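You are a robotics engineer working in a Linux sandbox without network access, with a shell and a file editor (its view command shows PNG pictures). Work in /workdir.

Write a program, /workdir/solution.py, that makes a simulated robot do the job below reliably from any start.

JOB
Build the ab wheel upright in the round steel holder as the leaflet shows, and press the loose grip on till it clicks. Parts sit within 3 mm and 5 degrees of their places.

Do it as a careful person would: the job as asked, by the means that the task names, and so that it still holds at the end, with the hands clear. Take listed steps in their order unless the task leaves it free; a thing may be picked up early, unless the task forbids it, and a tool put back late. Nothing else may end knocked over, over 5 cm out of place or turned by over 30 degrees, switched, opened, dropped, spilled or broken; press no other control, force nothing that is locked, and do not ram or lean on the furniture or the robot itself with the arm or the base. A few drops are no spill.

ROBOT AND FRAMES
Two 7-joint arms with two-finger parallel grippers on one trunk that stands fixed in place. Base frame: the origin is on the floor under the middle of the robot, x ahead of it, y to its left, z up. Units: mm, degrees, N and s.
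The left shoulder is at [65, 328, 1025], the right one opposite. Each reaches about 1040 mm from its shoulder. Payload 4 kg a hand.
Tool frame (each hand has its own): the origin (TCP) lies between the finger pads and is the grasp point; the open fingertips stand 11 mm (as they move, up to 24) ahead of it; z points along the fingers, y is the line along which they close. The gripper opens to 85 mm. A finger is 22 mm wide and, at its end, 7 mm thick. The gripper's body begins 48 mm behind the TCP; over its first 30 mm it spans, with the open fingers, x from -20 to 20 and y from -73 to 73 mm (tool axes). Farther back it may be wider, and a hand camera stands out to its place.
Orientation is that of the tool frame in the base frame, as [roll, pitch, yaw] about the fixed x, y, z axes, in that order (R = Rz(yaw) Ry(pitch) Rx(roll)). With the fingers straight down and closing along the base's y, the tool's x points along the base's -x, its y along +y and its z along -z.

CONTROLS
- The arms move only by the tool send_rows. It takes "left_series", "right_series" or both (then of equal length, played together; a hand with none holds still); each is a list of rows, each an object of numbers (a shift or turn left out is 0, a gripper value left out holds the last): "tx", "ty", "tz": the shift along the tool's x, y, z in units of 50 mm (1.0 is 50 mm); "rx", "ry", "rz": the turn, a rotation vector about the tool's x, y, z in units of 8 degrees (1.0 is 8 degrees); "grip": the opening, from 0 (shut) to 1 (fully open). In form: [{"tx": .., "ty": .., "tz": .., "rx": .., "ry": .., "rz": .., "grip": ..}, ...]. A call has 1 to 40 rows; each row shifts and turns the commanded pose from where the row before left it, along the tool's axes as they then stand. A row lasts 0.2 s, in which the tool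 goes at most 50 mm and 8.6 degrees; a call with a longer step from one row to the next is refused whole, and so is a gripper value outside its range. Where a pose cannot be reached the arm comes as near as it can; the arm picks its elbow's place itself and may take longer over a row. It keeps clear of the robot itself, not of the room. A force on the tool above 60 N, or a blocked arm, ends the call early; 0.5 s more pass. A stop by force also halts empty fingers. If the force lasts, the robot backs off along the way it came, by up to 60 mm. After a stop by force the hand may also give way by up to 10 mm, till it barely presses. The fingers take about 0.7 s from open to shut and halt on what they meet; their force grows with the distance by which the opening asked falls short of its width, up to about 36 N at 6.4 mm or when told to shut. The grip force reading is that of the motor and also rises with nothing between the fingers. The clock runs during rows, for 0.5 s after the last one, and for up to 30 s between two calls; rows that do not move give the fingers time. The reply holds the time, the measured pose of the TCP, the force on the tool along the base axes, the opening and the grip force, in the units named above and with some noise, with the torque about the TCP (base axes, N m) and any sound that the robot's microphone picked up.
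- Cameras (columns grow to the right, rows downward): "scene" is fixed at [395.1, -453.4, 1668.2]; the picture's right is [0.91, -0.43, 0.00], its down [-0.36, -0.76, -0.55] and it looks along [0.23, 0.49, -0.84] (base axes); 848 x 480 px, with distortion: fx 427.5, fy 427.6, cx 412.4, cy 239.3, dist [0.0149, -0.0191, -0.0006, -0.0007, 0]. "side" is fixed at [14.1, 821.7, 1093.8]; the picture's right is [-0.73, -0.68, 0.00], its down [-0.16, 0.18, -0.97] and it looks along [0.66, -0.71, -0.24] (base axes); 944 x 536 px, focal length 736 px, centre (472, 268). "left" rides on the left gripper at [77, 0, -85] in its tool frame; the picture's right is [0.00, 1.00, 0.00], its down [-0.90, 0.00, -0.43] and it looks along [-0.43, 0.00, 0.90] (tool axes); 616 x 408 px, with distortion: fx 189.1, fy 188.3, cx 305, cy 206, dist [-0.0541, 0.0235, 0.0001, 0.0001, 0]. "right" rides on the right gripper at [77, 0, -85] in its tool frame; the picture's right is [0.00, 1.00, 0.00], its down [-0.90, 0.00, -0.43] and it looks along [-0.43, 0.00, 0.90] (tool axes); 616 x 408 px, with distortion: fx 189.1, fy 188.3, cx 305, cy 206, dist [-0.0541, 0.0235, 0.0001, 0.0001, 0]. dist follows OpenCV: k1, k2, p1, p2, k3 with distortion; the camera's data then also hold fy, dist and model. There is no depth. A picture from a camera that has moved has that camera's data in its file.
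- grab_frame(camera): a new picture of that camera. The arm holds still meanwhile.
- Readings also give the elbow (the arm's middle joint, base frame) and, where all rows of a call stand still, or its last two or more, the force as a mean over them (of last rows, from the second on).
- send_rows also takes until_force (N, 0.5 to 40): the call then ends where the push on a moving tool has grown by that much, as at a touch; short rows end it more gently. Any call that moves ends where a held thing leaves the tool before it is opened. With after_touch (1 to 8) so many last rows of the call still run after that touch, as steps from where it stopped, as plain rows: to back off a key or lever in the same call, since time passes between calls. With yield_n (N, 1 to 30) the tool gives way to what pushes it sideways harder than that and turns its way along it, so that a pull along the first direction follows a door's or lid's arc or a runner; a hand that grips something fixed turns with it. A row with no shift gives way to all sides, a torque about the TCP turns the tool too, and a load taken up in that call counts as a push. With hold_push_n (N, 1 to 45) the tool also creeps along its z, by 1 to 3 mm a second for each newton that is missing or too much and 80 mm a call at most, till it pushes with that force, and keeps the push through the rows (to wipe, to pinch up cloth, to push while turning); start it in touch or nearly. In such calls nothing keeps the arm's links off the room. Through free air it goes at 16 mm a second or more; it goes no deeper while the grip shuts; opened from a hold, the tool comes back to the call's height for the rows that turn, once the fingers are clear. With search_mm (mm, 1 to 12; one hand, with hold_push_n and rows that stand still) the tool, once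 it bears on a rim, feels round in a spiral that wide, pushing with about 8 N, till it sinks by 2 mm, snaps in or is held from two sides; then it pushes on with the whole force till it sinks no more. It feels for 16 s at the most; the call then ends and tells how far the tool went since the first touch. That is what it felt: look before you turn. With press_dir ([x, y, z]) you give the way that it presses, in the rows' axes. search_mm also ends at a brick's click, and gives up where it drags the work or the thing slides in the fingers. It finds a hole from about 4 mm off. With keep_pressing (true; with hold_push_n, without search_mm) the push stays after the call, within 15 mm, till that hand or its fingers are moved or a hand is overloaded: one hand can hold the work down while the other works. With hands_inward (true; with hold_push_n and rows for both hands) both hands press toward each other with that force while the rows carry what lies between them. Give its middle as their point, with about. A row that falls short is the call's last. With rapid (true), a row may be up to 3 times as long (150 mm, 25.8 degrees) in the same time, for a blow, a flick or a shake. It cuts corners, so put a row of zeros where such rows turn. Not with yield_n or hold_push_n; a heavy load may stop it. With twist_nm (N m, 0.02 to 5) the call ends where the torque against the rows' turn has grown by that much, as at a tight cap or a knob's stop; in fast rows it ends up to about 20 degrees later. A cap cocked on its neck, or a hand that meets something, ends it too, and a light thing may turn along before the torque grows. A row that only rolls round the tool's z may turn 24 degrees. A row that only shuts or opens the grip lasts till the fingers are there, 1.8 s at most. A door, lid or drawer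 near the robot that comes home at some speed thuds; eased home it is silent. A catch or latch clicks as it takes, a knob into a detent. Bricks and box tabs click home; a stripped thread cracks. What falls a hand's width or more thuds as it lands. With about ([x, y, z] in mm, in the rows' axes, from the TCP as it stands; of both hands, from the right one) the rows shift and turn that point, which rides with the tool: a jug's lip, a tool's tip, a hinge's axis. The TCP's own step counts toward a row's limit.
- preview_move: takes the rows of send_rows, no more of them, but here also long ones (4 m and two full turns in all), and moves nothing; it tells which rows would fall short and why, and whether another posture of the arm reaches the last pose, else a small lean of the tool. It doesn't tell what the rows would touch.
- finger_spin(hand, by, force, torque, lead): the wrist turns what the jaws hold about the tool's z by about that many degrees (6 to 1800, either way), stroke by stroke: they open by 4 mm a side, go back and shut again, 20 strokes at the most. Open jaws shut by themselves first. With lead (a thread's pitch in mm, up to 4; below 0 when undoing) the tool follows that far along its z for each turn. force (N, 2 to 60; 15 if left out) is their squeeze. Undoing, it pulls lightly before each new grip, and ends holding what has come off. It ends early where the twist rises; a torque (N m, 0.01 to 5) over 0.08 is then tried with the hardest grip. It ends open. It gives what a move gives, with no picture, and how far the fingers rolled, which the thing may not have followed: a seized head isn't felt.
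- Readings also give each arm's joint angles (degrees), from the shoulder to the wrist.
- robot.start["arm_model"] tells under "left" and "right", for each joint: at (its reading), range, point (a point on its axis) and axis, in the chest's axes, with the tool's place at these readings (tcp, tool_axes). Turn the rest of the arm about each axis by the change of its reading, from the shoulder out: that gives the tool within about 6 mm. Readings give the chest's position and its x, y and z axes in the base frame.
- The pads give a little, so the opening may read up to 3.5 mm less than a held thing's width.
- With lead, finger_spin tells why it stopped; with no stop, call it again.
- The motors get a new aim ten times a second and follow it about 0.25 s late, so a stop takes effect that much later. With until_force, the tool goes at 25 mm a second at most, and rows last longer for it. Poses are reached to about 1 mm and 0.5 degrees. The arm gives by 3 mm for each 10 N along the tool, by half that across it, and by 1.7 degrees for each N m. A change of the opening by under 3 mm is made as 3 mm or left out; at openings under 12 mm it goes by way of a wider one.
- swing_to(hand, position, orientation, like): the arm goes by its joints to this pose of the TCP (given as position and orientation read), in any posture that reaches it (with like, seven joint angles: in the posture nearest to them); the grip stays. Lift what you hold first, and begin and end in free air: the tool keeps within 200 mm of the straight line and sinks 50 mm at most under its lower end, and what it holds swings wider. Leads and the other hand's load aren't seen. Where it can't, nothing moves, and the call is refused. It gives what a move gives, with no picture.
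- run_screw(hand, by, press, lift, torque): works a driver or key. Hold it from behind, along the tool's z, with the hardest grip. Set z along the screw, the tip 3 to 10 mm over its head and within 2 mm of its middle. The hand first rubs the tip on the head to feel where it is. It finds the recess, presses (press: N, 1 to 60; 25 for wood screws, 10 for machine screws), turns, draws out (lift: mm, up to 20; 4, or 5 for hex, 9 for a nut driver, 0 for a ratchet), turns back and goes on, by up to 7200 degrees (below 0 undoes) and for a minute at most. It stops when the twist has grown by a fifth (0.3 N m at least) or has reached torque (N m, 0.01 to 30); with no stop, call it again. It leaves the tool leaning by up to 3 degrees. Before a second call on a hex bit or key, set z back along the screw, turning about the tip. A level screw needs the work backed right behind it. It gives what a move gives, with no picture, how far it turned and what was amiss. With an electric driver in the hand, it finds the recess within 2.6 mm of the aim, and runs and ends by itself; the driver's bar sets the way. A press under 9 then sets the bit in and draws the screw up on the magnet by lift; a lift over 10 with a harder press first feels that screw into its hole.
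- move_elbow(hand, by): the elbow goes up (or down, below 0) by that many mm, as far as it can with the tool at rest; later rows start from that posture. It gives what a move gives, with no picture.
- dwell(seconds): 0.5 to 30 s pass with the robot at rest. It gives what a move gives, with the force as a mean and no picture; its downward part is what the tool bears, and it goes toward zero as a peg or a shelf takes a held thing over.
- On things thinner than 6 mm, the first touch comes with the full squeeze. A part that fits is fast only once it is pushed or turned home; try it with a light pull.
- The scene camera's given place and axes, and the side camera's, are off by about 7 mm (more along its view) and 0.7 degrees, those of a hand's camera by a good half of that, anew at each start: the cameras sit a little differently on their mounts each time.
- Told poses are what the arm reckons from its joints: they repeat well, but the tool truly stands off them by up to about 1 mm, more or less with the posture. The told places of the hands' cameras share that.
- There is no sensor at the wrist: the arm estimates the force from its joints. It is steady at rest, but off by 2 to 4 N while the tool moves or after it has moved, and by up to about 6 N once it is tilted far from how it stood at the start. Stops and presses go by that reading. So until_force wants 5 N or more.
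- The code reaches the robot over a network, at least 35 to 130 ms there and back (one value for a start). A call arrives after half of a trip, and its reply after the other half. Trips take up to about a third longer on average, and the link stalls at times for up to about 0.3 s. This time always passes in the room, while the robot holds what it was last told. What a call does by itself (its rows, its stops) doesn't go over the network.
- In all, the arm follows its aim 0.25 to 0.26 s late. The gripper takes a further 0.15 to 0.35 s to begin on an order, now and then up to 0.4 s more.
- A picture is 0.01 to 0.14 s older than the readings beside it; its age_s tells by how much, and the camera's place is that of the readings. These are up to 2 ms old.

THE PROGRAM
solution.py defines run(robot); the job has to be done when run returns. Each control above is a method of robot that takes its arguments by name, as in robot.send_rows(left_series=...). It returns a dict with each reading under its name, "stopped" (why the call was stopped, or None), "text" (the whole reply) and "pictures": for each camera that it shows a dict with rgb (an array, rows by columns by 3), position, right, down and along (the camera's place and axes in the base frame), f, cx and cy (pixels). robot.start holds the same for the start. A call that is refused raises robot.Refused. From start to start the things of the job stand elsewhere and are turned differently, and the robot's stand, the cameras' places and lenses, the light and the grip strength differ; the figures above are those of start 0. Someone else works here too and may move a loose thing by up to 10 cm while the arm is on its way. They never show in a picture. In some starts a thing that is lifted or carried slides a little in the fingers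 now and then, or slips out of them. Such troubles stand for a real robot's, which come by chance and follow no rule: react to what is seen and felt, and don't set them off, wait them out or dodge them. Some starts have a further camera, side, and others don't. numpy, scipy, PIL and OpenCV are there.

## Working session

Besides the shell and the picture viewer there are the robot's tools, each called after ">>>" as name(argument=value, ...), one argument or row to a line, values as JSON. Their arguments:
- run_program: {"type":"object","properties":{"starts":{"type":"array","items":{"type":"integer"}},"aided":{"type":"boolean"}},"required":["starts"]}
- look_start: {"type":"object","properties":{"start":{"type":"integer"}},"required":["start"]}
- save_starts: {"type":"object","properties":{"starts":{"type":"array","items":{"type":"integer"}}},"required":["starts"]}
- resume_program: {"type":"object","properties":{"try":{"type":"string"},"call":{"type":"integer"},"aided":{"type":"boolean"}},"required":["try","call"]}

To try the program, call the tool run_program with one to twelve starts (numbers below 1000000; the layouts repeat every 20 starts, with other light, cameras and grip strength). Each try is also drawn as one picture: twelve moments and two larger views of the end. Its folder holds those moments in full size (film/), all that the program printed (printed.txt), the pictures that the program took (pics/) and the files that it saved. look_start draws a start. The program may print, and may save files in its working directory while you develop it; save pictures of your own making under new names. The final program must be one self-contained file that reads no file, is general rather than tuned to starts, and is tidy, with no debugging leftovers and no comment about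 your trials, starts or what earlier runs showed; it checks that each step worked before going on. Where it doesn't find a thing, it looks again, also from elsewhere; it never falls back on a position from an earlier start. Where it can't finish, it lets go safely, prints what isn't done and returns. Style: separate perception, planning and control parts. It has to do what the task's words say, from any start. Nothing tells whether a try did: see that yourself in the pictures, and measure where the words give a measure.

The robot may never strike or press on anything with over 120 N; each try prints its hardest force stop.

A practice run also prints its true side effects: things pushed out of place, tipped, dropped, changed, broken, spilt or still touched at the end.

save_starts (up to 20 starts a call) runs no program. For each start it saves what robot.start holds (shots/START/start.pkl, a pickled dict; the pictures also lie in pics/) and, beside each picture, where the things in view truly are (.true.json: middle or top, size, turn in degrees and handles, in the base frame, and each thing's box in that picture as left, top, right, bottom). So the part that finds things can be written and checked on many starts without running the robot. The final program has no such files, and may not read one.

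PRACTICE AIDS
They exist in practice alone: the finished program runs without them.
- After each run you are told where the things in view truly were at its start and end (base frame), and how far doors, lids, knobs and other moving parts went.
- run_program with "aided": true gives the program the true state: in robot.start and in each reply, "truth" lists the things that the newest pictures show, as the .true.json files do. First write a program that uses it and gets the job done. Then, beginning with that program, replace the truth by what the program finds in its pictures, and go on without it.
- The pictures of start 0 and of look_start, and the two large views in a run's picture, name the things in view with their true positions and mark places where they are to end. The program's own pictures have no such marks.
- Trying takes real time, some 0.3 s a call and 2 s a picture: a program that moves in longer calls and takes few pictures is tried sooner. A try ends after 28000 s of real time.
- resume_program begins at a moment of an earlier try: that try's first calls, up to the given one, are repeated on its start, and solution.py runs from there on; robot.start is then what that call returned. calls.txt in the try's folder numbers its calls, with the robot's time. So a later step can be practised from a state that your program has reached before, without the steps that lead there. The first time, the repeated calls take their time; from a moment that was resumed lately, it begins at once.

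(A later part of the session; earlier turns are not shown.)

>>> run_program(
  starts=[32,39,62,67,68,76,77,83,91],
)

```text
start 32: the program ran to its end; ended at 378 s after 295 calls; force stops 0; side effects: none; picture: runs/020_start32/film.png
truly, at the start (base frame, mm): steel axle holder middle [611.0, -90.0, 791.0], turned -66.0 degrees; ab wheel axle middle [706.0, 173.0, 789.0], turned -6.0 degrees; collar middle [630.0, 278.0, 771.0], turned -96.0 degrees; spoked wheel middle [578.0, 147.0, 777.0], turned -96.0 degrees; spacer middle [550.0, 284.0, 771.0], turned -96.0 degrees; spoked wheel middle [574.0, -316.0, 777.0], turned -93.0 degrees; collar middle [604.0, -455.0, 771.0], turned -93.0 degrees; loose foam grip middle [525.0, -451.0, 814.0], turned -93.0 degrees; left ab wheel parts tray middle [620.0, 182.0, 774.0], turned -96.0 degrees; right ab wheel parts tray middle [610.0, -363.0, 772.0], turned -93.0 degrees
truly, at the end (base frame, mm): steel axle holder middle [611.0, -90.0, 791.0], turned -66.0 degrees; ab wheel axle middle [611.0, -90.0, 895.0], turned -62.0 degrees; collar middle [611.0, -90.0, 882.0], turned -94.0 degrees; spoked wheel middle [611.0, -90.0, 902.0], turned -65.0 degrees; spacer middle [610.0, -91.0, 922.0], turned -101.0 degrees; spoked wheel middle [610.0, -90.0, 942.0], turned -125.0 degrees; collar middle [610.0, -90.0, 962.0], turned -97.0 degrees; loose foam grip middle [611.0, -90.0, 1020.0], turned -88.0 degrees; right ab wheel parts tray middle [610.0, -363.0, 772.0], turned -93.0 degrees; left ab wheel parts tray middle [620.0, 182.0, 774.0], turned -96.0 degrees
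truly, parts that move: table box left latch turns from 0 (shut) to 150 (open) degrees: 148 at the start, 148 to 148 on the way, 148 at the end
axle: in its place
collar: in its place
wheel: in its place
spacer: in its place
wheel: in its place
collar: in its place
loose grip: in its place
The ab wheel is built.

start 39: the program ran to its end; ended at 372 s after 289 calls; force stops 0; side effects: none; picture: runs/020_start39/film.png
truly, at the start (base frame, mm): steel axle holder middle [523.0, 29.0, 791.0], turned -76.0 degrees; ab wheel axle middle [604.0, 326.0, 789.0], turned -1.0 degrees; collar middle [519.0, 424.0, 771.0], turned -91.0 degrees; spoked wheel middle [478.0, 289.0, 777.0], turned -91.0 degrees; spacer middle [439.0, 424.0, 771.0], turned -91.0 degrees; spoked wheel middle [476.0, -174.0, 777.0], turned -93.0 degrees; collar middle [508.0, -313.0, 771.0], turned -93.0 degrees; loose foam grip middle [428.0, -309.0, 814.0], turned -93.0 degrees; left ab wheel parts tray middle [517.0, 328.0, 774.0], turned -91.0 degrees; right ab wheel parts tray middle [512.0, -221.0, 772.0], turned -93.0 degrees; ab wheel leaflet middle [813.0, -2.0, 893.0], turned -80.0 degrees
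truly, at the end (base frame, mm): steel axle holder middle [523.0, 29.0, 791.0], turned -76.0 degrees; ab wheel axle middle [523.0, 30.0, 895.0], turned -69.0 degrees; collar middle [522.0, 30.0, 882.0], turned -96.0 degrees; spoked wheel middle [522.0, 30.0, 902.0], turned -66.0 degrees; spacer middle [522.0, 30.0, 922.0], turned -98.0 degrees; spoked wheel middle [522.0, 30.0, 942.0], turned -125.0 degrees; collar middle [522.0, 29.0, 962.0], turned -109.0 degrees; loose foam grip middle [523.0, 30.0, 1020.0], turned -108.0 degrees; left ab wheel parts tray middle [517.0, 328.0, 774.0], turned -91.0 degrees; right ab wheel parts tray middle [512.0, -221.0, 772.0], turned -93.0 degrees
truly, parts that move: table box left latch turns from 0 (shut) to 150 (open) degrees: 148 at the start, 148 to 148 on the way, 148 at the end
axle: in its place
collar: in its place
wheel: in its place
spacer: in its place
wheel: in its place
collar: in its place
loose grip: in its place
The ab wheel is built.

start 62: the program ran to its end; ended at 363 s after 287 calls; force stops 0; side effects: none; picture: runs/020_start62/film.png
truly, at the start (base frame, mm): steel axle holder middle [657.0, -13.0, 791.0], turned 111.0 degrees; ab wheel axle middle [702.0, 234.0, 789.0], turned 0.0 degrees; collar middle [615.0, 331.0, 771.0], turned -90.0 degrees; spoked wheel middle [577.0, 195.0, 777.0], turned -90.0 degrees; spacer middle [535.0, 329.0, 771.0], turned -90.0 degrees; spoked wheel middle [583.0, -274.0, 777.0], turned -99.0 degrees; collar middle [599.0, -415.0, 771.0], turned -99.0 degrees; loose foam grip middle [520.0, -402.0, 814.0], turned -99.0 degrees; left ab wheel parts tray middle [615.0, 235.0, 774.0], turned -90.0 degrees; right ab wheel parts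 tray middle [613.0, -324.0, 772.0], turned -99.0 degrees
truly, at the end (base frame, mm): steel axle holder middle [657.0, -13.0, 791.0], turned 111.0 degrees; ab wheel axle middle [657.0, -13.0, 895.0], turned -66.0 degrees; collar middle [657.0, -13.0, 882.0], turned -86.0 degrees; spoked wheel middle [656.0, -12.0, 902.0], turned -65.0 degrees; spacer middle [657.0, -12.0, 922.0], turned -96.0 degrees; spoked wheel middle [657.0, -12.0, 942.0], turned -125.0 degrees; collar middle [656.0, -12.0, 962.0], turned -106.0 degrees; loose foam grip middle [657.0, -13.0, 1020.0], turned -94.0 degrees; right ab wheel parts tray middle [613.0, -324.0, 772.0], turned -99.0 degrees; left ab wheel parts tray middle [615.0, 235.0, 774.0], turned -90.0 degrees
truly, parts that move: table box left latch turns from 0 (shut) to 150 (open) degrees: 148 at the start, 148 to 148 on the way, 148 at the end
axle: in its place
collar: in its place
wheel: in its place
spacer: in its place
wheel: in its place
collar: in its place
loose grip: in its place
The ab wheel is built.

start 67: the program ran to its end; ended at 360 s after 286 calls; force stops 0; side effects: none; picture: runs/020_start67/film.png
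truly, at the start (base frame, mm): steel axle holder middle [463.0, -20.0, 791.0], turned 71.0 degrees; ab wheel axle middle [561.0, 224.0, 789.0], turned -3.0 degrees; collar middle [479.0, 325.0, 771.0], turned -93.0 degrees; spoked wheel middle [434.0, 191.0, 777.0], turned -93.0 degrees; spacer middle [399.0, 327.0, 771.0], turned -93.0 degrees; spoked wheel middle [424.0, -275.0, 777.0], turned -94.0 degrees; collar middle [451.0, -414.0, 771.0], turned -94.0 degrees; loose foam grip middle [372.0, -408.0, 814.0], turned -94.0 degrees; ab wheel leaflet middle [759.0, -93.0, 893.0], turned -85.0 degrees; left ab wheel parts tray middle [474.0, 229.0, 774.0], turned -93.0 degrees; right ab wheel parts tray middle [459.0, -323.0, 772.0], turned -94.0 degrees
truly, at the end (base frame, mm): steel axle holder middle [463.0, -20.0, 791.0], turned 71.0 degrees; ab wheel axle middle [463.0, -20.0, 895.0], turned -83.0 degrees; collar middle [463.0, -20.0, 882.0], turned -108.0 degrees; spoked wheel middle [464.0, -19.0, 902.0], turned -65.0 degrees; spacer middle [464.0, -19.0, 922.0], turned -88.0 degrees; spoked wheel middle [463.0, -19.0, 942.0], turned -126.0 degrees; collar middle [463.0, -19.0, 962.0], turned -90.0 degrees; loose foam grip middle [463.0, -20.0, 1020.0], turned -100.0 degrees; right ab wheel parts tray middle [459.0, -323.0, 772.0], turned -94.0 degrees; left ab wheel parts tray middle [474.0, 229.0, 774.0], turned -93.0 degrees
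truly, parts that move: table box left latch turns from 0 (shut) to 150 (open) degrees: 148 at the start, 148 to 148 on the way, 148 at the end
axle: in its place
collar: in its place
wheel: in its place
spacer: in its place
wheel: in its place
collar: in its place
loose grip: in its place
The ab wheel is built.

start 68: the program ran to its end; ended at 358 s after 287 calls; force stops 0; side effects: none; picture: runs/020_start68/film.png
truly, at the start (base frame, mm): steel axle holder middle [652.0, -63.0, 791.0], turned -123.0 degrees; ab wheel axle middle [702.0, 234.0, 789.0], turned 0.0 degrees; collar middle [615.0, 331.0, 771.0], turned -90.0 degrees; spoked wheel middle [577.0, 195.0, 777.0], turned -90.0 degrees; spacer middle [535.0, 329.0, 771.0], turned -90.0 degrees; spoked wheel middle [571.0, -275.0, 777.0], turned -89.0 degrees; collar middle [611.0, -412.0, 771.0], turned -89.0 degrees; loose foam grip middle [531.0, -413.0, 814.0], turned -89.0 degrees; left ab wheel parts tray middle [615.0, 235.0, 774.0], turned -90.0 degrees; right ab wheel parts tray middle [609.0, -320.0, 772.0], turned -89.0 degrees
truly, at the end (base frame, mm): steel axle holder middle [652.0, -63.0, 791.0], turned -123.0 degrees; ab wheel axle middle [652.0, -63.0, 895.0], turned -64.0 degrees; collar middle [653.0, -63.0, 882.0], turned -101.0 degrees; spoked wheel middle [652.0, -63.0, 902.0], turned -65.0 degrees; spacer middle [652.0, -63.0, 922.0], turned -92.0 degrees; spoked wheel middle [652.0, -63.0, 942.0], turned -124.0 degrees; collar middle [652.0, -62.0, 962.0], turned -112.0 degrees; loose foam grip middle [652.0, -63.0, 1020.0], turned -84.0 degrees; right ab wheel parts tray middle [609.0, -320.0, 772.0], turned -89.0 degrees; left ab wheel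 parts tray middle [614.0, 235.0, 774.0], turned -90.0 degrees
truly, parts that move: table box left latch turns from 0 (shut) to 150 (open) degrees: 148 at the start, 148 to 148 on the way, 148 at the end
axle: in its place
collar: in its place
wheel: in its place
spacer: in its place
wheel: in its place
collar: in its place
loose grip: in its place
The ab wheel is built.

start 76: the program ran to its end; ended at 383 s after 290 calls; force stops 0; side effects: none; picture: runs/020_start76/film.png
truly, at the start (base frame, mm): steel axle holder middle [463.0, -6.0, 791.0], turned -122.0 degrees; ab wheel axle middle [551.0, 285.0, 789.0], turned 0.0 degrees; collar middle [465.0, 381.0, 771.0], turned -90.0 degrees; spoked wheel middle [427.0, 245.0, 777.0], turned -90.0 degrees; spacer middle [385.0, 379.0, 771.0], turned -90.0 degrees; spoked wheel middle [430.0, -224.0, 777.0], turned -93.0 degrees; collar middle [460.0, -363.0, 771.0], turned -93.0 degrees; loose foam grip middle [380.0, -359.0, 814.0], turned -93.0 degrees; left ab wheel parts tray middle [465.0, 285.0, 774.0], turned -90.0 degrees; right ab wheel parts tray middle [466.0, -271.0, 772.0], turned -93.0 degrees
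truly, at the end (base frame, mm): steel axle holder middle [463.0, -6.0, 791.0], turned -122.0 degrees; ab wheel axle middle [463.0, -6.0, 895.0], turned -78.0 degrees; collar middle [463.0, -7.0, 882.0], turned -100.0 degrees; spoked wheel middle [463.0, -7.0, 902.0], turned -66.0 degrees; spacer middle [463.0, -6.0, 922.0], turned -100.0 degrees; spoked wheel middle [462.0, -7.0, 942.0], turned -126.0 degrees; collar middle [462.0, -6.0, 962.0], turned -106.0 degrees; loose foam grip middle [463.0, -6.0, 1020.0], turned -108.0 degrees; left ab wheel parts tray middle [465.0, 285.0, 774.0], turned -90.0 degrees; right ab wheel parts tray middle [466.0, -271.0, 772.0], turned -93.0 degrees
truly, parts that move: table box left latch turns from 0 (shut) to 150 (open) degrees: 148 at the start, 148 to 148 on the way, 148 at the end
axle: in its place
collar: in its place
wheel: in its place
spacer: in its place
wheel: in its place
collar: in its place
loose grip: in its place
The ab wheel is built.

start 77: the program ran to its end; ended at 396 s after 321 calls; force stops 0; side effects: none; picture: runs/020_start77/film.png
truly, at the start (base frame, mm): steel axle holder middle [484.0, -40.0, 791.0], turned 118.0 degrees; ab wheel axle middle [602.0, 234.0, 789.0], turned 0.0 degrees; collar middle [515.0, 331.0, 771.0], turned -90.0 degrees; spoked wheel middle [477.0, 195.0, 777.0], turned -90.0 degrees; spacer middle [435.0, 329.0, 771.0], turned -90.0 degrees; spoked wheel middle [477.0, -268.0, 777.0], turned -85.0 degrees; collar middle [528.0, -401.0, 771.0], turned -85.0 degrees; loose foam grip middle [448.0, -409.0, 814.0], turned -85.0 degrees; left ab wheel parts tray middle [515.0, 235.0, 774.0], turned -90.0 degrees; right ab wheel parts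 tray middle [519.0, -310.0, 772.0], turned -85.0 degrees
truly, at the end (base frame, mm): steel axle holder middle [484.0, -40.0, 791.0], turned 118.0 degrees; ab wheel axle middle [484.0, -39.0, 895.0], turned -73.0 degrees; collar middle [484.0, -39.0, 882.0], turned -102.0 degrees; spoked wheel middle [485.0, -40.0, 902.0], turned -65.0 degrees; spacer middle [485.0, -39.0, 922.0], turned -86.0 degrees; spoked wheel middle [484.0, -39.0, 942.0], turned -125.0 degrees; collar middle [484.0, -39.0, 962.0], turned -103.0 degrees; loose foam grip middle [484.0, -39.0, 1020.0], turned -80.0 degrees; right ab wheel parts tray middle [519.0, -310.0, 772.0], turned -85.0 degrees; left ab wheel parts tray middle [515.0, 235.0, 774.0], turned -90.0 degrees
truly, parts that move: table box left latch turns from 0 (shut) to 150 (open) degrees: 148 at the start, 148 to 148 on the way, 148 at the end
axle: in its place
collar: in its place
wheel: it slipped out of the fingers
wheel: in its place
spacer: in its place
wheel: in its place
collar: in its place
loose grip: in its place
The ab wheel is built.

start 83: the program ran to its end; ended at 376 s after 293 calls; force stops 0; side effects: none; picture: runs/020_start83/film.png
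truly, at the start (base frame, mm): steel axle holder middle [466.0, -90.0, 791.0], turned -136.0 degrees; ab wheel axle middle [551.0, 180.0, 789.0], turned -2.0 degrees; collar middle [469.0, 279.0, 771.0], turned -92.0 degrees; spoked wheel middle [425.0, 145.0, 777.0], turned -92.0 degrees; spacer middle [389.0, 280.0, 771.0], turned -92.0 degrees; spoked wheel middle [428.0, -320.0, 777.0], turned -93.0 degrees; collar middle [460.0, -458.0, 771.0], turned -93.0 degrees; loose foam grip middle [380.0, -455.0, 814.0], turned -93.0 degrees; right ab wheel parts tray middle [464.0, -367.0, 772.0], turned -93.0 degrees; ab wheel leaflet middle [791.0, -166.0, 893.0], turned -99.0 degrees; left ab wheel parts tray middle [465.0, 184.0, 774.0], turned -92.0 degrees
truly, at the end (base frame, mm): steel axle holder middle [466.0, -90.0, 791.0], turned -136.0 degrees; ab wheel axle middle [467.0, -90.0, 895.0], turned -73.0 degrees; collar middle [466.0, -89.0, 882.0], turned -97.0 degrees; spoked wheel middle [467.0, -90.0, 902.0], turned -65.0 degrees; spacer middle [467.0, -90.0, 922.0], turned -66.0 degrees; spoked wheel middle [467.0, -90.0, 942.0], turned -125.0 degrees; collar middle [466.0, -90.0, 962.0], turned -96.0 degrees; loose foam grip middle [467.0, -90.0, 1020.0], turned -88.0 degrees; right ab wheel parts tray middle [465.0, -367.0, 772.0], turned -93.0 degrees; left ab wheel parts tray middle [465.0, 184.0, 774.0], turned -92.0 degrees
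truly, parts that move: table box left latch turns from 0 (shut) to 150 (open) degrees: 148 at the start, 148 to 148 on the way, 148 at the end
axle: in its place
collar: in its place
wheel: in its place
spacer: in its place
wheel: in its place
collar: in its place
loose grip: in its place
The ab wheel is built.

start 91: the program ran to its end; ended at 378 s after 301 calls; force stops 0; side effects: none; picture: runs/020_start91/film.png
truly, at the start (base frame, mm): steel axle holder middle [447.0, -34.0, 791.0], turned -58.0 degrees; ab wheel axle middle [502.0, 234.0, 789.0], turned 0.0 degrees; collar middle [415.0, 331.0, 771.0], turned -90.0 degrees; spoked wheel middle [377.0, 195.0, 777.0], turned -90.0 degrees; spacer middle [335.0, 329.0, 771.0], turned -90.0 degrees; spoked wheel middle [377.0, -266.0, 777.0], turned -92.0 degrees; collar middle [411.0, -404.0, 771.0], turned -92.0 degrees; loose foam grip middle [331.0, -402.0, 814.0], turned -92.0 degrees; left ab wheel parts tray middle [415.0, 235.0, 774.0], turned -90.0 degrees; ab wheel leaflet middle [732.0, -142.0, 893.0], turned -110.0 degrees; right ab wheel parts tray middle [414.0, -312.0, 772.0], turned -92.0 degrees; tee shirt middle [836.0, 260.0, 782.0], its own corners (two of the hem, then the upper outer ends) [[1091.0, 145.0, 763.0], [1091.0, 308.0, 769.0], [746.0, 355.0, 795.0], [735.0, 153.0, 806.0]], the middle of its top edge [615.0, 264.0, 768.0], 34% lying open
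truly, at the end (base frame, mm): steel axle holder middle [447.0, -34.0, 791.0], turned -58.0 degrees; ab wheel axle middle [447.0, -35.0, 895.0], turned -79.0 degrees; collar middle [446.0, -35.0, 882.0], turned -101.0 degrees; spoked wheel middle [447.0, -35.0, 902.0], turned -5.0 degrees; spacer middle [446.0, -35.0, 922.0], turned -75.0 degrees; spoked wheel middle [447.0, -34.0, 942.0], turned -124.0 degrees; collar middle [446.0, -34.0, 962.0], turned -97.0 degrees; loose foam grip middle [447.0, -35.0, 1020.0], turned -96.0 degrees; right ab wheel parts tray middle [414.0, -312.0, 772.0], turned -92.0 degrees; left ab wheel parts tray middle [415.0, 235.0, 774.0], turned -90.0 degrees; ab wheel leaflet middle [732.0, -142.0, 893.0], turned -110.0 degrees
truly, parts that move: table box left latch turns from 0 (shut) to 150 (open) degrees: 148 at the start, 148 to 148 on the way, 148 at the end
axle: in its place
collar: in its place
wheel: in its place
spacer: in its place
wheel: in its place
collar: in its place
loose grip: in its place
The ab wheel is built.
```

>>> run_program(
  starts=[400100,412341,523462,634583,745604,856725,967846,178967,289088,390109,501214,612338],
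)

```text
start 400100: the program ran to its end; ended at 356 s after 290 calls; force stops 0; side effects: none; picture: runs/021_start400100/film.png
truly, at the start (base frame, mm): steel axle holder middle [584.0, 102.0, 791.0], turned -100.0 degrees; ab wheel axle middle [652.0, 384.0, 789.0], turned 0.0 degrees; collar middle [565.0, 481.0, 771.0], turned -90.0 degrees; spoked wheel middle [527.0, 345.0, 777.0], turned -90.0 degrees; spacer middle [485.0, 479.0, 771.0], turned -90.0 degrees; spoked wheel middle [533.0, -116.0, 777.0], turned -90.0 degrees; collar middle [571.0, -253.0, 771.0], turned -90.0 degrees; loose foam grip middle [491.0, -253.0, 814.0], turned -90.0 degrees; left ab wheel parts tray middle [565.0, 385.0, 774.0], turned -90.0 degrees; right ab wheel parts tray middle [571.0, -161.0, 772.0], turned -90.0 degrees
truly, at the end (base frame, mm): steel axle holder middle [584.0, 102.0, 791.0], turned -100.0 degrees; ab wheel axle middle [584.0, 103.0, 895.0], turned -61.0 degrees; collar middle [584.0, 103.0, 882.0], turned -98.0 degrees; spoked wheel middle [584.0, 103.0, 902.0], turned -66.0 degrees; spacer middle [584.0, 103.0, 922.0], turned -84.0 degrees; spoked wheel middle [584.0, 103.0, 942.0], turned -125.0 degrees; collar middle [584.0, 103.0, 962.0], turned -106.0 degrees; loose foam grip middle [584.0, 103.0, 1020.0], turned -95.0 degrees; left ab wheel parts tray middle [565.0, 385.0, 774.0], turned -90.0 degrees; right ab wheel parts tray middle [571.0, -161.0, 772.0], turned -90.0 degrees
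truly, parts that move: table box left latch turns from 0 (shut) to 150 (open) degrees: 148 at the start, 148 to 148 on the way, 148 at the end
axle: in its place
collar: in its place
wheel: in its place
spacer: in its place
wheel: in its place
collar: in its place
loose grip: in its place
The ab wheel is built.

start 412341: the program ran to its end; ended at 384 s after 296 calls; force stops 0; side effects: none; picture: runs/021_start412341/film.png
truly, at the start (base frame, mm): steel axle holder middle [585.0, 54.0, 791.0], turned -55.0 degrees; ab wheel axle middle [702.0, 334.0, 789.0], turned 0.0 degrees; collar middle [615.0, 431.0, 771.0], turned -90.0 degrees; spoked wheel middle [577.0, 295.0, 777.0], turned -90.0 degrees; spacer middle [535.0, 429.0, 771.0], turned -90.0 degrees; spoked wheel middle [577.0, -170.0, 777.0], turned -90.0 degrees; collar middle [615.0, -307.0, 771.0], turned -90.0 degrees; loose foam grip middle [535.0, -307.0, 814.0], turned -90.0 degrees; left ab wheel parts tray middle [615.0, 335.0, 774.0], turned -90.0 degrees; right ab wheel parts tray middle [615.0, -215.0, 772.0], turned -90.0 degrees
truly, at the end (base frame, mm): steel axle holder middle [585.0, 54.0, 791.0], turned -55.0 degrees; ab wheel axle middle [585.0, 55.0, 895.0], turned -63.0 degrees; collar middle [586.0, 55.0, 882.0], turned -98.0 degrees; spoked wheel middle [584.0, 55.0, 902.0], turned -65.0 degrees; spacer middle [584.0, 55.0, 922.0], turned -85.0 degrees; spoked wheel middle [584.0, 55.0, 942.0], turned -125.0 degrees; collar middle [585.0, 55.0, 962.0], turned -106.0 degrees; loose foam grip middle [585.0, 55.0, 1020.0], turned -85.0 degrees; left ab wheel parts tray middle [615.0, 335.0, 774.0], turned -90.0 degrees; right ab wheel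 parts tray middle [615.0, -215.0, 772.0], turned -90.0 degrees
truly, parts that move: table box left latch turns from 0 (shut) to 150 (open) degrees: 148 at the start, 148 to 148 on the way, 148 at the end
axle: in its place
collar: in its place
wheel: in its place
spacer: in its place
wheel: in its place
collar: in its place
loose grip: in its place
The ab wheel is built.

start 523462: the program ran to its end; ended at 348 s after 283 calls; force stops 0; side effects: none; picture: runs/021_start523462/film.png
truly, at the start (base frame, mm): steel axle holder middle [657.0, -13.0, 791.0], turned 111.0 degrees; ab wheel axle middle [702.0, 234.0, 789.0], turned 0.0 degrees; collar middle [615.0, 331.0, 771.0], turned -90.0 degrees; spoked wheel middle [577.0, 195.0, 777.0], turned -90.0 degrees; spacer middle [535.0, 329.0, 771.0], turned -90.0 degrees; spoked wheel middle [583.0, -274.0, 777.0], turned -99.0 degrees; collar middle [599.0, -415.0, 771.0], turned -99.0 degrees; loose foam grip middle [520.0, -402.0, 814.0], turned -99.0 degrees; right ab wheel parts tray middle [613.0, -324.0, 772.0], turned -99.0 degrees; left ab wheel parts tray middle [615.0, 235.0, 774.0], turned -90.0 degrees
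truly, at the end (base frame, mm): steel axle holder middle [657.0, -13.0, 791.0], turned 111.0 degrees; ab wheel axle middle [657.0, -12.0, 895.0], turned -64.0 degrees; collar middle [657.0, -12.0, 882.0], turned -98.0 degrees; spoked wheel middle [656.0, -12.0, 902.0], turned -65.0 degrees; spacer middle [656.0, -13.0, 922.0], turned -96.0 degrees; spoked wheel middle [656.0, -12.0, 942.0], turned -125.0 degrees; collar middle [657.0, -12.0, 962.0], turned -105.0 degrees; loose foam grip middle [657.0, -12.0, 1020.0], turned -104.0 degrees; right ab wheel parts tray middle [613.0, -324.0, 772.0], turned -99.0 degrees; left ab wheel parts tray middle [615.0, 235.0, 774.0], turned -90.0 degrees
truly, parts that move: table box left latch turns from 0 (shut) to 150 (open) degrees: 148 at the start, 148 to 148 on the way, 148 at the end
axle: in its place
collar: in its place
wheel: in its place
spacer: in its place
wheel: in its place
collar: in its place
loose grip: in its place
The ab wheel is built.

start 634583: the program ran to its end; ended at 376 s after 314 calls; force stops 0; side effects: none; picture: runs/021_start634583/film.png
truly, at the start (base frame, mm): steel axle holder middle [466.0, -90.0, 791.0], turned -136.0 degrees; ab wheel axle middle [551.0, 180.0, 789.0], turned -2.0 degrees; collar middle [468.0, 280.0, 771.0], turned -92.0 degrees; spoked wheel middle [425.0, 145.0, 777.0], turned -92.0 degrees; spacer middle [388.0, 281.0, 771.0], turned -92.0 degrees; spoked wheel middle [429.0, -320.0, 777.0], turned -93.0 degrees; collar middle [461.0, -458.0, 771.0], turned -93.0 degrees; loose foam grip middle [381.0, -455.0, 814.0], turned -93.0 degrees; left ab wheel parts tray middle [465.0, 184.0, 774.0], turned -92.0 degrees; right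 ab wheel parts tray middle [465.0, -366.0, 772.0], turned -93.0 degrees; ab wheel leaflet middle [791.0, -166.0, 893.0], turned -99.0 degrees
truly, at the end (base frame, mm): steel axle holder middle [425.0, -55.0, 791.0], turned -136.0 degrees; ab wheel axle middle [426.0, -54.0, 895.0], turned -87.0 degrees; collar middle [425.0, -55.0, 882.0], turned -108.0 degrees; spoked wheel middle [425.0, -54.0, 902.0], turned -65.0 degrees; spacer middle [426.0, -55.0, 922.0], turned -80.0 degrees; spoked wheel middle [425.0, -55.0, 942.0], turned -124.0 degrees; collar middle [425.0, -54.0, 962.0], turned -80.0 degrees; loose foam grip middle [426.0, -54.0, 1020.0], turned -92.0 degrees; right ab wheel parts tray middle [465.0, -366.0, 772.0], turned -92.0 degrees; left ab wheel parts tray middle [465.0, 184.0, 774.0], turned -92.0 degrees
truly, parts that move: table box left latch turns from 0 (shut) to 150 (open) degrees: 148 at the start, 148 to 148 on the way, 148 at the end
axle: in its place
collar: in its place
wheel: in its place
spacer: in its place
wheel: in its place
collar: in its place
loose grip: in its place
The ab wheel is built.

start 745604: the program ran to its end; ended at 359 s after 299 calls; force stops 0; side effects: none; picture: runs/021_start745604/film.png
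truly, at the start (base frame, mm): steel axle holder middle [502.0, 25.0, 791.0], turned 180.0 degrees; ab wheel axle middle [601.0, 335.0, 789.0], turned 0.0 degrees; collar middle [515.0, 431.0, 771.0], turned -90.0 degrees; spoked wheel middle [477.0, 295.0, 777.0], turned -90.0 degrees; spacer middle [435.0, 429.0, 771.0], turned -90.0 degrees; spoked wheel middle [483.0, -167.0, 777.0], turned -93.0 degrees; collar middle [514.0, -306.0, 771.0], turned -93.0 degrees; loose foam grip middle [434.0, -302.0, 814.0], turned -93.0 degrees; left ab wheel parts tray middle [515.0, 335.0, 774.0], turned -90.0 degrees; right ab wheel parts tray middle [519.0, -214.0, 772.0], turned -93.0 degrees
truly, at the end (base frame, mm): steel axle holder middle [502.0, 25.0, 791.0], turned 180.0 degrees; ab wheel axle middle [502.0, 25.0, 895.0], turned -72.0 degrees; collar middle [503.0, 26.0, 882.0], turned -105.0 degrees; spoked wheel middle [502.0, 26.0, 902.0], turned -65.0 degrees; spacer middle [502.0, 26.0, 922.0], turned -97.0 degrees; spoked wheel middle [502.0, 26.0, 942.0], turned -125.0 degrees; collar middle [502.0, 26.0, 962.0], turned -98.0 degrees; loose foam grip middle [502.0, 25.0, 1020.0], turned -108.0 degrees; left ab wheel parts tray middle [515.0, 335.0, 774.0], turned -90.0 degrees; right ab wheel parts tray middle [519.0, -214.0, 772.0], turned -93.0 degrees
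truly, parts that move: table box left latch turns from 0 (shut) to 150 (open) degrees: 148 at the start, 148 to 148 on the way, 148 at the end
axle: in its place
collar: in its place
wheel: in its place
spacer: in its place
wheel: in its place
collar: in its place
loose grip: in its place
The ab wheel is built.

start 856725: the program ran to its end; ended at 383 s after 289 calls; force stops 0; side effects: none; picture: runs/021_start856725/film.png
truly, at the start (base frame, mm): steel axle holder middle [433.0, 30.0, 791.0], turned 110.0 degrees; ab wheel axle middle [564.0, 271.0, 789.0], turned -2.0 degrees; collar middle [482.0, 371.0, 771.0], turned -92.0 degrees; spoked wheel middle [438.0, 237.0, 777.0], turned -92.0 degrees; spacer middle [402.0, 373.0, 771.0], turned -92.0 degrees; spoked wheel middle [428.0, -225.0, 777.0], turned -93.0 degrees; collar middle [459.0, -364.0, 771.0], turned -93.0 degrees; loose foam grip middle [379.0, -360.0, 814.0], turned -93.0 degrees; right ab wheel parts tray middle [463.0, -272.0, 772.0], turned -93.0 degrees; left ab wheel parts tray middle [478.0, 275.0, 774.0], turned -92.0 degrees; ab wheel leaflet middle [792.0, -122.0, 893.0], turned -101.0 degrees
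truly, at the end (base frame, mm): steel axle holder middle [433.0, 30.0, 791.0], turned 110.0 degrees; ab wheel axle middle [433.0, 30.0, 895.0], turned -88.0 degrees; collar middle [434.0, 30.0, 882.0], turned -108.0 degrees; spoked wheel middle [434.0, 30.0, 902.0], turned -70.0 degrees; spacer middle [433.0, 31.0, 922.0], turned -108.0 degrees; spoked wheel middle [433.0, 31.0, 942.0], turned -130.0 degrees; collar middle [434.0, 31.0, 962.0], turned -88.0 degrees; loose foam grip middle [433.0, 30.0, 1020.0], turned -109.0 degrees; right ab wheel parts tray middle [464.0, -272.0, 772.0], turned -93.0 degrees; left ab wheel parts tray middle [477.0, 275.0, 774.0], turned -92.0 degrees
truly, parts that move: table box left latch turns from 0 (shut) to 150 (open) degrees: 148 at the start, 148 to 148 on the way, 148 at the end
axle: in its place
collar: in its place
wheel: in its place
spacer: in its place
wheel: in its place
collar: in its place
loose grip: in its place
The ab wheel is built.

start 967846: the program ran to its end; ended at 361 s after 299 calls; force stops 0; side effects: none; picture: runs/021_start967846/film.png
truly, at the start (base frame, mm): steel axle holder middle [453.0, -40.0, 791.0], turned -94.0 degrees; ab wheel axle middle [555.0, 232.0, 789.0], turned -1.0 degrees; collar middle [470.0, 330.0, 771.0], turned -91.0 degrees; spoked wheel middle [430.0, 194.0, 777.0], turned -91.0 degrees; spacer middle [390.0, 329.0, 771.0], turned -91.0 degrees; spoked wheel middle [435.0, -277.0, 777.0], turned -94.0 degrees; collar middle [464.0, -416.0, 771.0], turned -94.0 degrees; loose foam grip middle [384.0, -411.0, 814.0], turned -94.0 degrees; left ab wheel parts tray middle [469.0, 234.0, 774.0], turned -91.0 degrees; right ab wheel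 parts tray middle [470.0, -324.0, 772.0], turned -94.0 degrees; ab wheel leaflet middle [817.0, -178.0, 893.0], turned -89.0 degrees
truly, at the end (base frame, mm): steel axle holder middle [506.0, -52.0, 791.0], turned -91.0 degrees; ab wheel axle middle [506.0, -52.0, 895.0], turned -70.0 degrees; collar middle [506.0, -52.0, 882.0], turned -85.0 degrees; spoked wheel middle [507.0, -51.0, 902.0], turned -65.0 degrees; spacer middle [506.0, -51.0, 922.0], turned -75.0 degrees; spoked wheel middle [506.0, -51.0, 942.0], turned -124.0 degrees; collar middle [506.0, -52.0, 962.0], turned -99.0 degrees; loose foam grip middle [506.0, -52.0, 1020.0], turned -99.0 degrees; right ab wheel parts tray middle [470.0, -324.0, 772.0], turned -94.0 degrees; left ab wheel parts tray middle [469.0, 234.0, 774.0], turned -91.0 degrees
truly, parts that move: table box left latch turns from 0 (shut) to 150 (open) degrees: 148 at the start, 148 to 148 on the way, 148 at the end
axle: in its place
collar: in its place
wheel: in its place
spacer: in its place
wheel: in its place
collar: in its place
loose grip: in its place
The ab wheel is built.

start 178967: the program ran to its end; ended at 370 s after 293 calls; force stops 0; side effects: none; picture: runs/021_start178967/film.png
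truly, at the start (base frame, mm): steel axle holder middle [463.0, -20.0, 791.0], turned 71.0 degrees; ab wheel axle middle [561.0, 224.0, 789.0], turned -3.0 degrees; collar middle [479.0, 325.0, 771.0], turned -93.0 degrees; spoked wheel middle [434.0, 191.0, 777.0], turned -93.0 degrees; spacer middle [399.0, 327.0, 771.0], turned -93.0 degrees; spoked wheel middle [424.0, -275.0, 777.0], turned -94.0 degrees; collar middle [451.0, -414.0, 771.0], turned -94.0 degrees; loose foam grip middle [372.0, -408.0, 814.0], turned -94.0 degrees; left ab wheel parts tray middle [474.0, 229.0, 774.0], turned -93.0 degrees; right ab wheel parts tray middle [459.0, -323.0, 772.0], turned -94.0 degrees; ab wheel leaflet middle [759.0, -93.0, 893.0], turned -85.0 degrees
truly, at the end (base frame, mm): steel axle holder middle [463.0, -20.0, 791.0], turned 71.0 degrees; ab wheel axle middle [464.0, -20.0, 895.0], turned -83.0 degrees; collar middle [464.0, -19.0, 882.0], turned -99.0 degrees; spoked wheel middle [464.0, -19.0, 902.0], turned -65.0 degrees; spacer middle [464.0, -19.0, 922.0], turned -87.0 degrees; spoked wheel middle [463.0, -19.0, 942.0], turned -126.0 degrees; collar middle [464.0, -19.0, 962.0], turned -95.0 degrees; loose foam grip middle [464.0, -20.0, 1020.0], turned -105.0 degrees; right ab wheel parts tray middle [459.0, -323.0, 772.0], turned -94.0 degrees; left ab wheel parts tray middle [474.0, 229.0, 774.0], turned -93.0 degrees
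truly, parts that move: table box left latch turns from 0 (shut) to 150 (open) degrees: 148 at the start, 148 to 148 on the way, 148 at the end
axle: in its place
collar: in its place
wheel: in its place
spacer: in its place
wheel: in its place
collar: in its place
loose grip: in its place
The ab wheel is built.

start 289088: the program ran to its end; ended at 358 s after 287 calls; force stops 0; side effects: none; picture: runs/021_start289088/film.png
truly, at the start (base frame, mm): steel axle holder middle [652.0, -63.0, 791.0], turned -123.0 degrees; ab wheel axle middle [701.0, 235.0, 789.0], turned 0.0 degrees; collar middle [615.0, 331.0, 771.0], turned -90.0 degrees; spoked wheel middle [577.0, 195.0, 777.0], turned -90.0 degrees; spacer middle [535.0, 329.0, 771.0], turned -90.0 degrees; spoked wheel middle [571.0, -275.0, 777.0], turned -89.0 degrees; collar middle [611.0, -412.0, 771.0], turned -89.0 degrees; loose foam grip middle [531.0, -413.0, 814.0], turned -89.0 degrees; left ab wheel parts tray middle [615.0, 235.0, 774.0], turned -90.0 degrees; right ab wheel parts tray middle [610.0, -320.0, 772.0], turned -89.0 degrees
truly, at the end (base frame, mm): steel axle holder middle [652.0, -63.0, 791.0], turned -123.0 degrees; ab wheel axle middle [652.0, -63.0, 895.0], turned -61.0 degrees; collar middle [652.0, -62.0, 882.0], turned -83.0 degrees; spoked wheel middle [653.0, -63.0, 902.0], turned -65.0 degrees; spacer middle [652.0, -63.0, 922.0], turned -97.0 degrees; spoked wheel middle [653.0, -63.0, 942.0], turned -124.0 degrees; collar middle [652.0, -63.0, 962.0], turned -105.0 degrees; loose foam grip middle [652.0, -63.0, 1020.0], turned -84.0 degrees; right ab wheel parts tray middle [610.0, -320.0, 772.0], turned -89.0 degrees; left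 ab wheel parts tray middle [615.0, 235.0, 774.0], turned -90.0 degrees
truly, parts that move: table box left latch turns from 0 (shut) to 150 (open) degrees: 148 at the start, 148 to 148 on the way, 148 at the end
axle: in its place
collar: in its place
wheel: in its place
spacer: in its place
wheel: in its place
collar: in its place
loose grip: in its place
The ab wheel is built.

start 390109: the program ran to its end; ended at 352 s after 281 calls; force stops 0; side effects: none; picture: runs/021_start390109/film.png
truly, at the start (base frame, mm): steel axle holder middle [599.0, 58.0, 791.0], turned 98.0 degrees; ab wheel axle middle [652.0, 334.0, 789.0], turned 0.0 degrees; collar middle [565.0, 431.0, 771.0], turned -90.0 degrees; spoked wheel middle [527.0, 295.0, 777.0], turned -90.0 degrees; spacer middle [485.0, 429.0, 771.0], turned -90.0 degrees; spoked wheel middle [527.0, -170.0, 777.0], turned -90.0 degrees; collar middle [565.0, -307.0, 771.0], turned -90.0 degrees; loose foam grip middle [485.0, -307.0, 814.0], turned -90.0 degrees; left ab wheel parts tray middle [565.0, 335.0, 774.0], turned -90.0 degrees; right ab wheel parts tray middle [565.0, -215.0, 772.0], turned -90.0 degrees
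truly, at the end (base frame, mm): steel axle holder middle [599.0, 58.0, 791.0], turned 98.0 degrees; ab wheel axle middle [599.0, 59.0, 895.0], turned -62.0 degrees; collar middle [599.0, 58.0, 882.0], turned -98.0 degrees; spoked wheel middle [599.0, 59.0, 902.0], turned -65.0 degrees; spacer middle [599.0, 59.0, 922.0], turned -97.0 degrees; spoked wheel middle [599.0, 59.0, 942.0], turned -125.0 degrees; collar middle [599.0, 58.0, 962.0], turned -107.0 degrees; loose foam grip middle [599.0, 59.0, 1020.0], turned -95.0 degrees; left ab wheel parts tray middle [565.0, 335.0, 774.0], turned -90.0 degrees; right ab wheel parts tray middle [565.0, -215.0, 772.0], turned -90.0 degrees
truly, parts that move: table box left latch turns from 0 (shut) to 150 (open) degrees: 148 at the start, 148 to 148 on the way, 148 at the end
axle: in its place
collar: in its place
wheel: in its place
spacer: in its place
wheel: in its place
collar: in its place
loose grip: in its place
The ab wheel is built.

start 501214: the program ran to its end; ended at 354 s after 287 calls; force stops 0; side effects: none; picture: runs/021_start501214/film.png
truly, at the start (base frame, mm): steel axle holder middle [517.0, 9.0, 791.0], turned -45.0 degrees; ab wheel axle middle [552.0, 284.0, 789.0], turned 0.0 degrees; collar middle [465.0, 381.0, 771.0], turned -90.0 degrees; spoked wheel middle [427.0, 245.0, 777.0], turned -90.0 degrees; spacer middle [385.0, 379.0, 771.0], turned -90.0 degrees; spoked wheel middle [420.0, -218.0, 777.0], turned -87.0 degrees; collar middle [464.0, -353.0, 771.0], turned -87.0 degrees; loose foam grip middle [384.0, -357.0, 814.0], turned -87.0 degrees; right ab wheel parts tray middle [460.0, -261.0, 772.0], turned -87.0 degrees; left ab wheel parts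 tray middle [465.0, 285.0, 774.0], turned -90.0 degrees; ab wheel leaflet middle [788.0, -83.0, 893.0], turned -99.0 degrees
truly, at the end (base frame, mm): steel axle holder middle [517.0, 9.0, 791.0], turned -45.0 degrees; ab wheel axle middle [517.0, 9.0, 895.0], turned -72.0 degrees; collar middle [517.0, 9.0, 882.0], turned -85.0 degrees; spoked wheel middle [517.0, 9.0, 902.0], turned -65.0 degrees; spacer middle [517.0, 9.0, 922.0], turned -86.0 degrees; spoked wheel middle [517.0, 9.0, 942.0], turned -125.0 degrees; collar middle [517.0, 9.0, 962.0], turned -103.0 degrees; loose foam grip middle [517.0, 9.0, 1020.0], turned -102.0 degrees; right ab wheel parts tray middle [460.0, -261.0, 772.0], turned -87.0 degrees; left ab wheel parts tray middle [465.0, 285.0, 774.0], turned -90.0 degrees
truly, parts that move: table box left latch turns from 0 (shut) to 150 (open) degrees: 148 at the start, 148 to 148 on the way, 148 at the end
axle: in its place
collar: in its place
wheel: in its place
spacer: in its place
wheel: in its place
collar: in its place
loose grip: in its place
The ab wheel is built.

start 612338: the program ran to its end; ended at 366 s after 291 calls; force stops 0; side effects: none; picture: runs/021_start612338/film.png
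truly, at the start (base frame, mm): steel axle holder middle [614.0, -115.0, 791.0], turned 100.0 degrees; ab wheel axle middle [658.0, 165.0, 789.0], turned -7.0 degrees; collar middle [584.0, 271.0, 771.0], turned -97.0 degrees; spoked wheel middle [530.0, 141.0, 777.0], turned -97.0 degrees; spacer middle [504.0, 279.0, 771.0], turned -97.0 degrees; spoked wheel middle [523.0, -317.0, 777.0], turned -87.0 degrees; collar middle [568.0, -452.0, 771.0], turned -87.0 degrees; loose foam grip middle [488.0, -456.0, 814.0], turned -87.0 degrees; left ab wheel parts tray middle [573.0, 176.0, 774.0], turned -97.0 degrees; right ab wheel parts tray middle [563.0, -360.0, 772.0], turned -87.0 degrees
truly, at the end (base frame, mm): steel axle holder middle [614.0, -115.0, 791.0], turned 100.0 degrees; ab wheel axle middle [614.0, -115.0, 895.0], turned -61.0 degrees; collar middle [614.0, -115.0, 882.0], turned -101.0 degrees; spoked wheel middle [614.0, -115.0, 902.0], turned -65.0 degrees; spacer middle [614.0, -114.0, 922.0], turned -93.0 degrees; spoked wheel middle [614.0, -114.0, 942.0], turned -125.0 degrees; collar middle [614.0, -114.0, 962.0], turned -101.0 degrees; loose foam grip middle [614.0, -115.0, 1020.0], turned -82.0 degrees; right ab wheel parts tray middle [564.0, -360.0, 772.0], turned -87.0 degrees; left ab wheel parts tray middle [572.0, 176.0, 774.0], turned -97.0 degrees
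truly, parts that move: table box left latch turns from 0 (shut) to 150 (open) degrees: 148 at the start, 148 to 148 on the way, 148 at the end
axle: in its place
collar: in its place
wheel: in its place
spacer: in its place
wheel: in its place
collar: in its place
loose grip: in its place
The ab wheel is built.
```

View /workdir/runs/021_start634583/film.png

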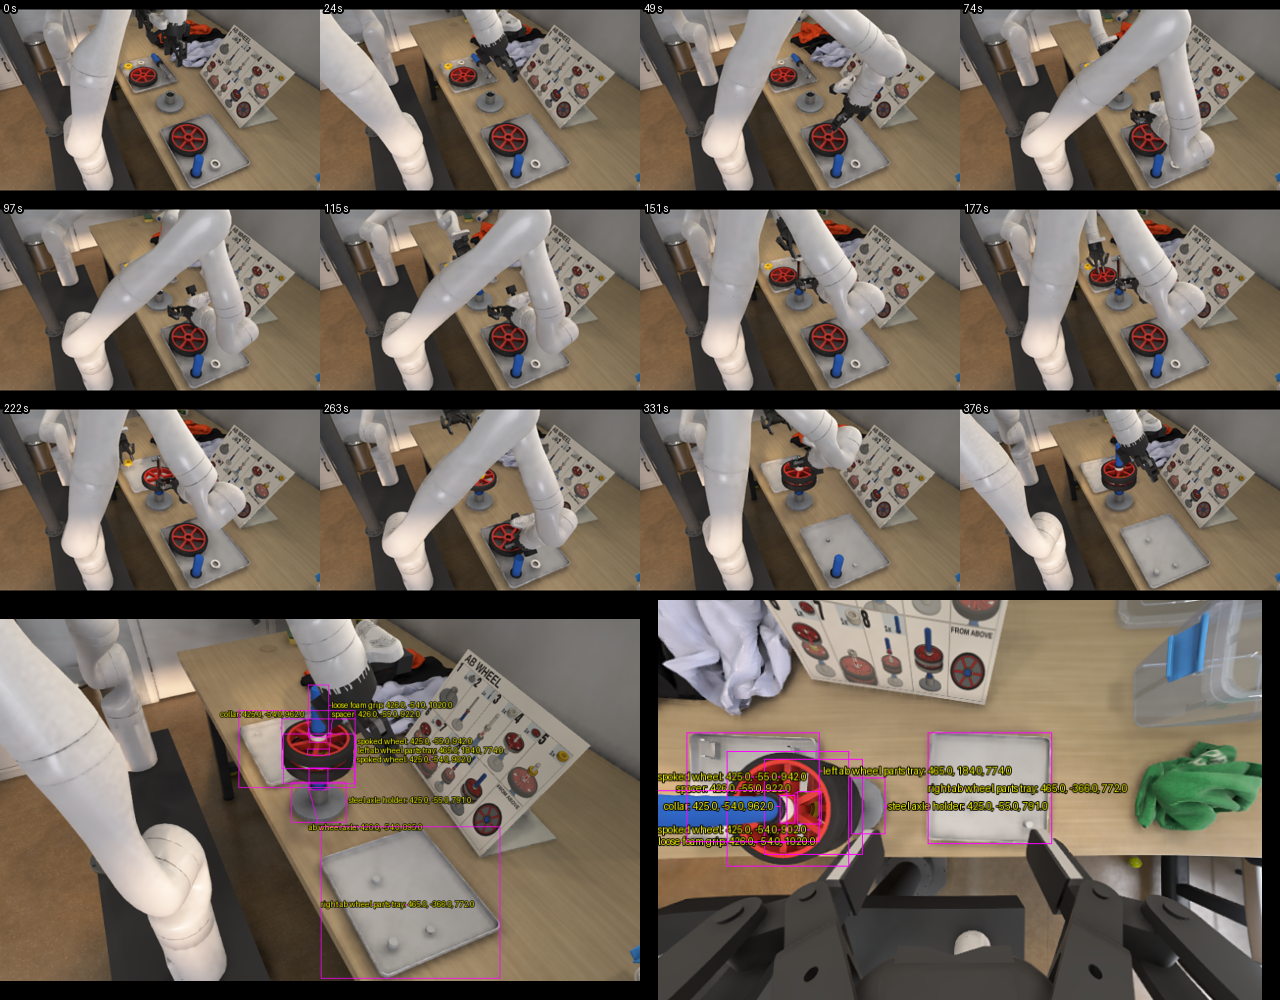

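View /workdir/runs/021_start967846/film.png

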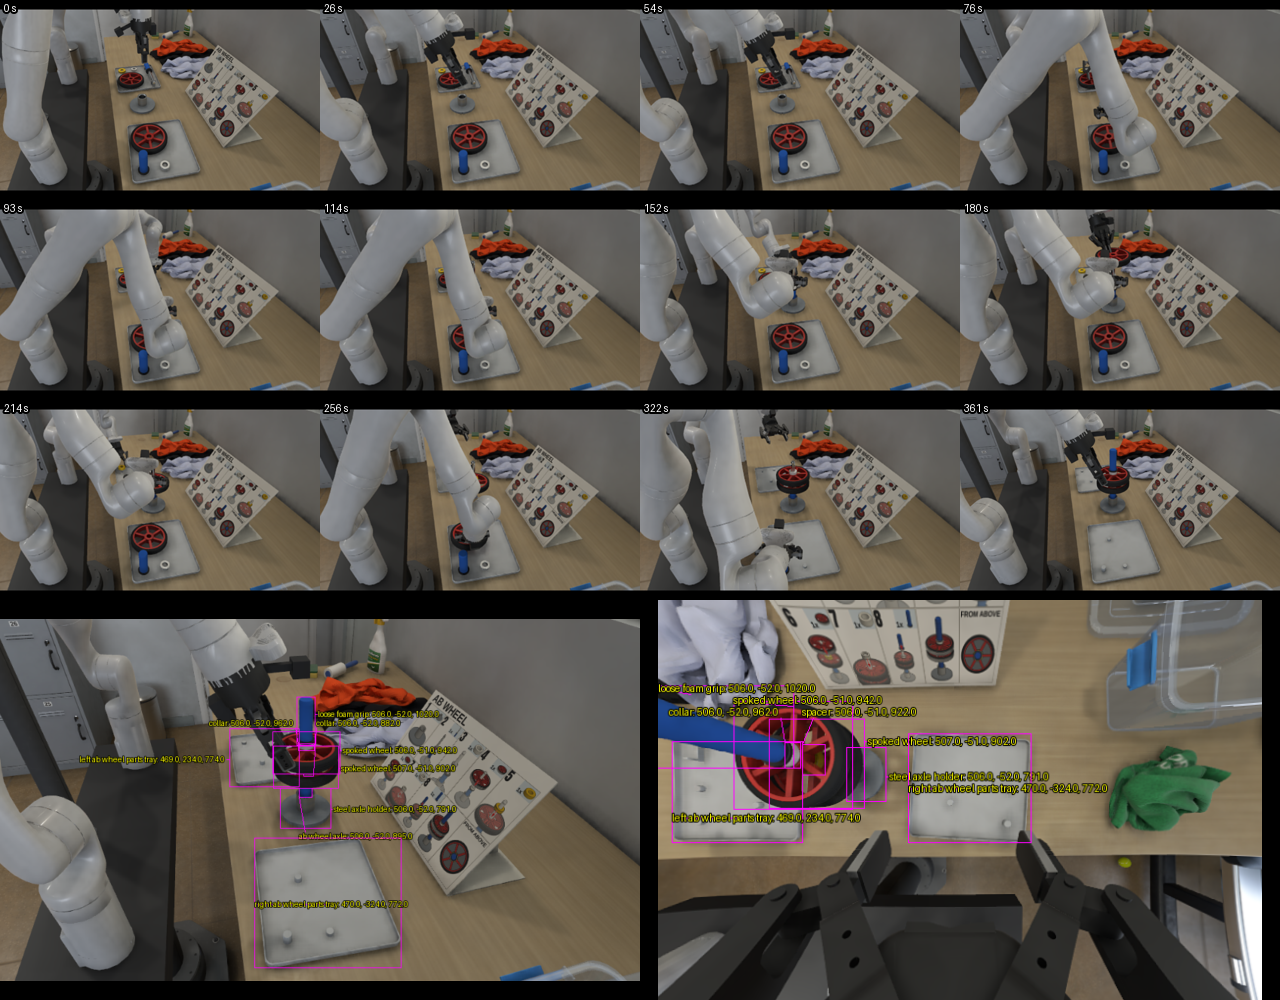

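```bash
cd /workdir; md5sum solution.py dev/sol_final_a.py; grep -h -v -E "in its place|is built" runs/01[89]_*/printed.txt runs/02[01]_*/printed.txt | sort | uniq -c; ls -d runs/01[89]_* runs/02[01]_* | wc -l
```

```text
d1b5aa17cf31e3ce456f286a4499f50a  solution.py
d1b5aa17cf31e3ce456f286a4499f50a  dev/sol_final_a.py
      1 wheel: it slipped out of the fingers
45
```

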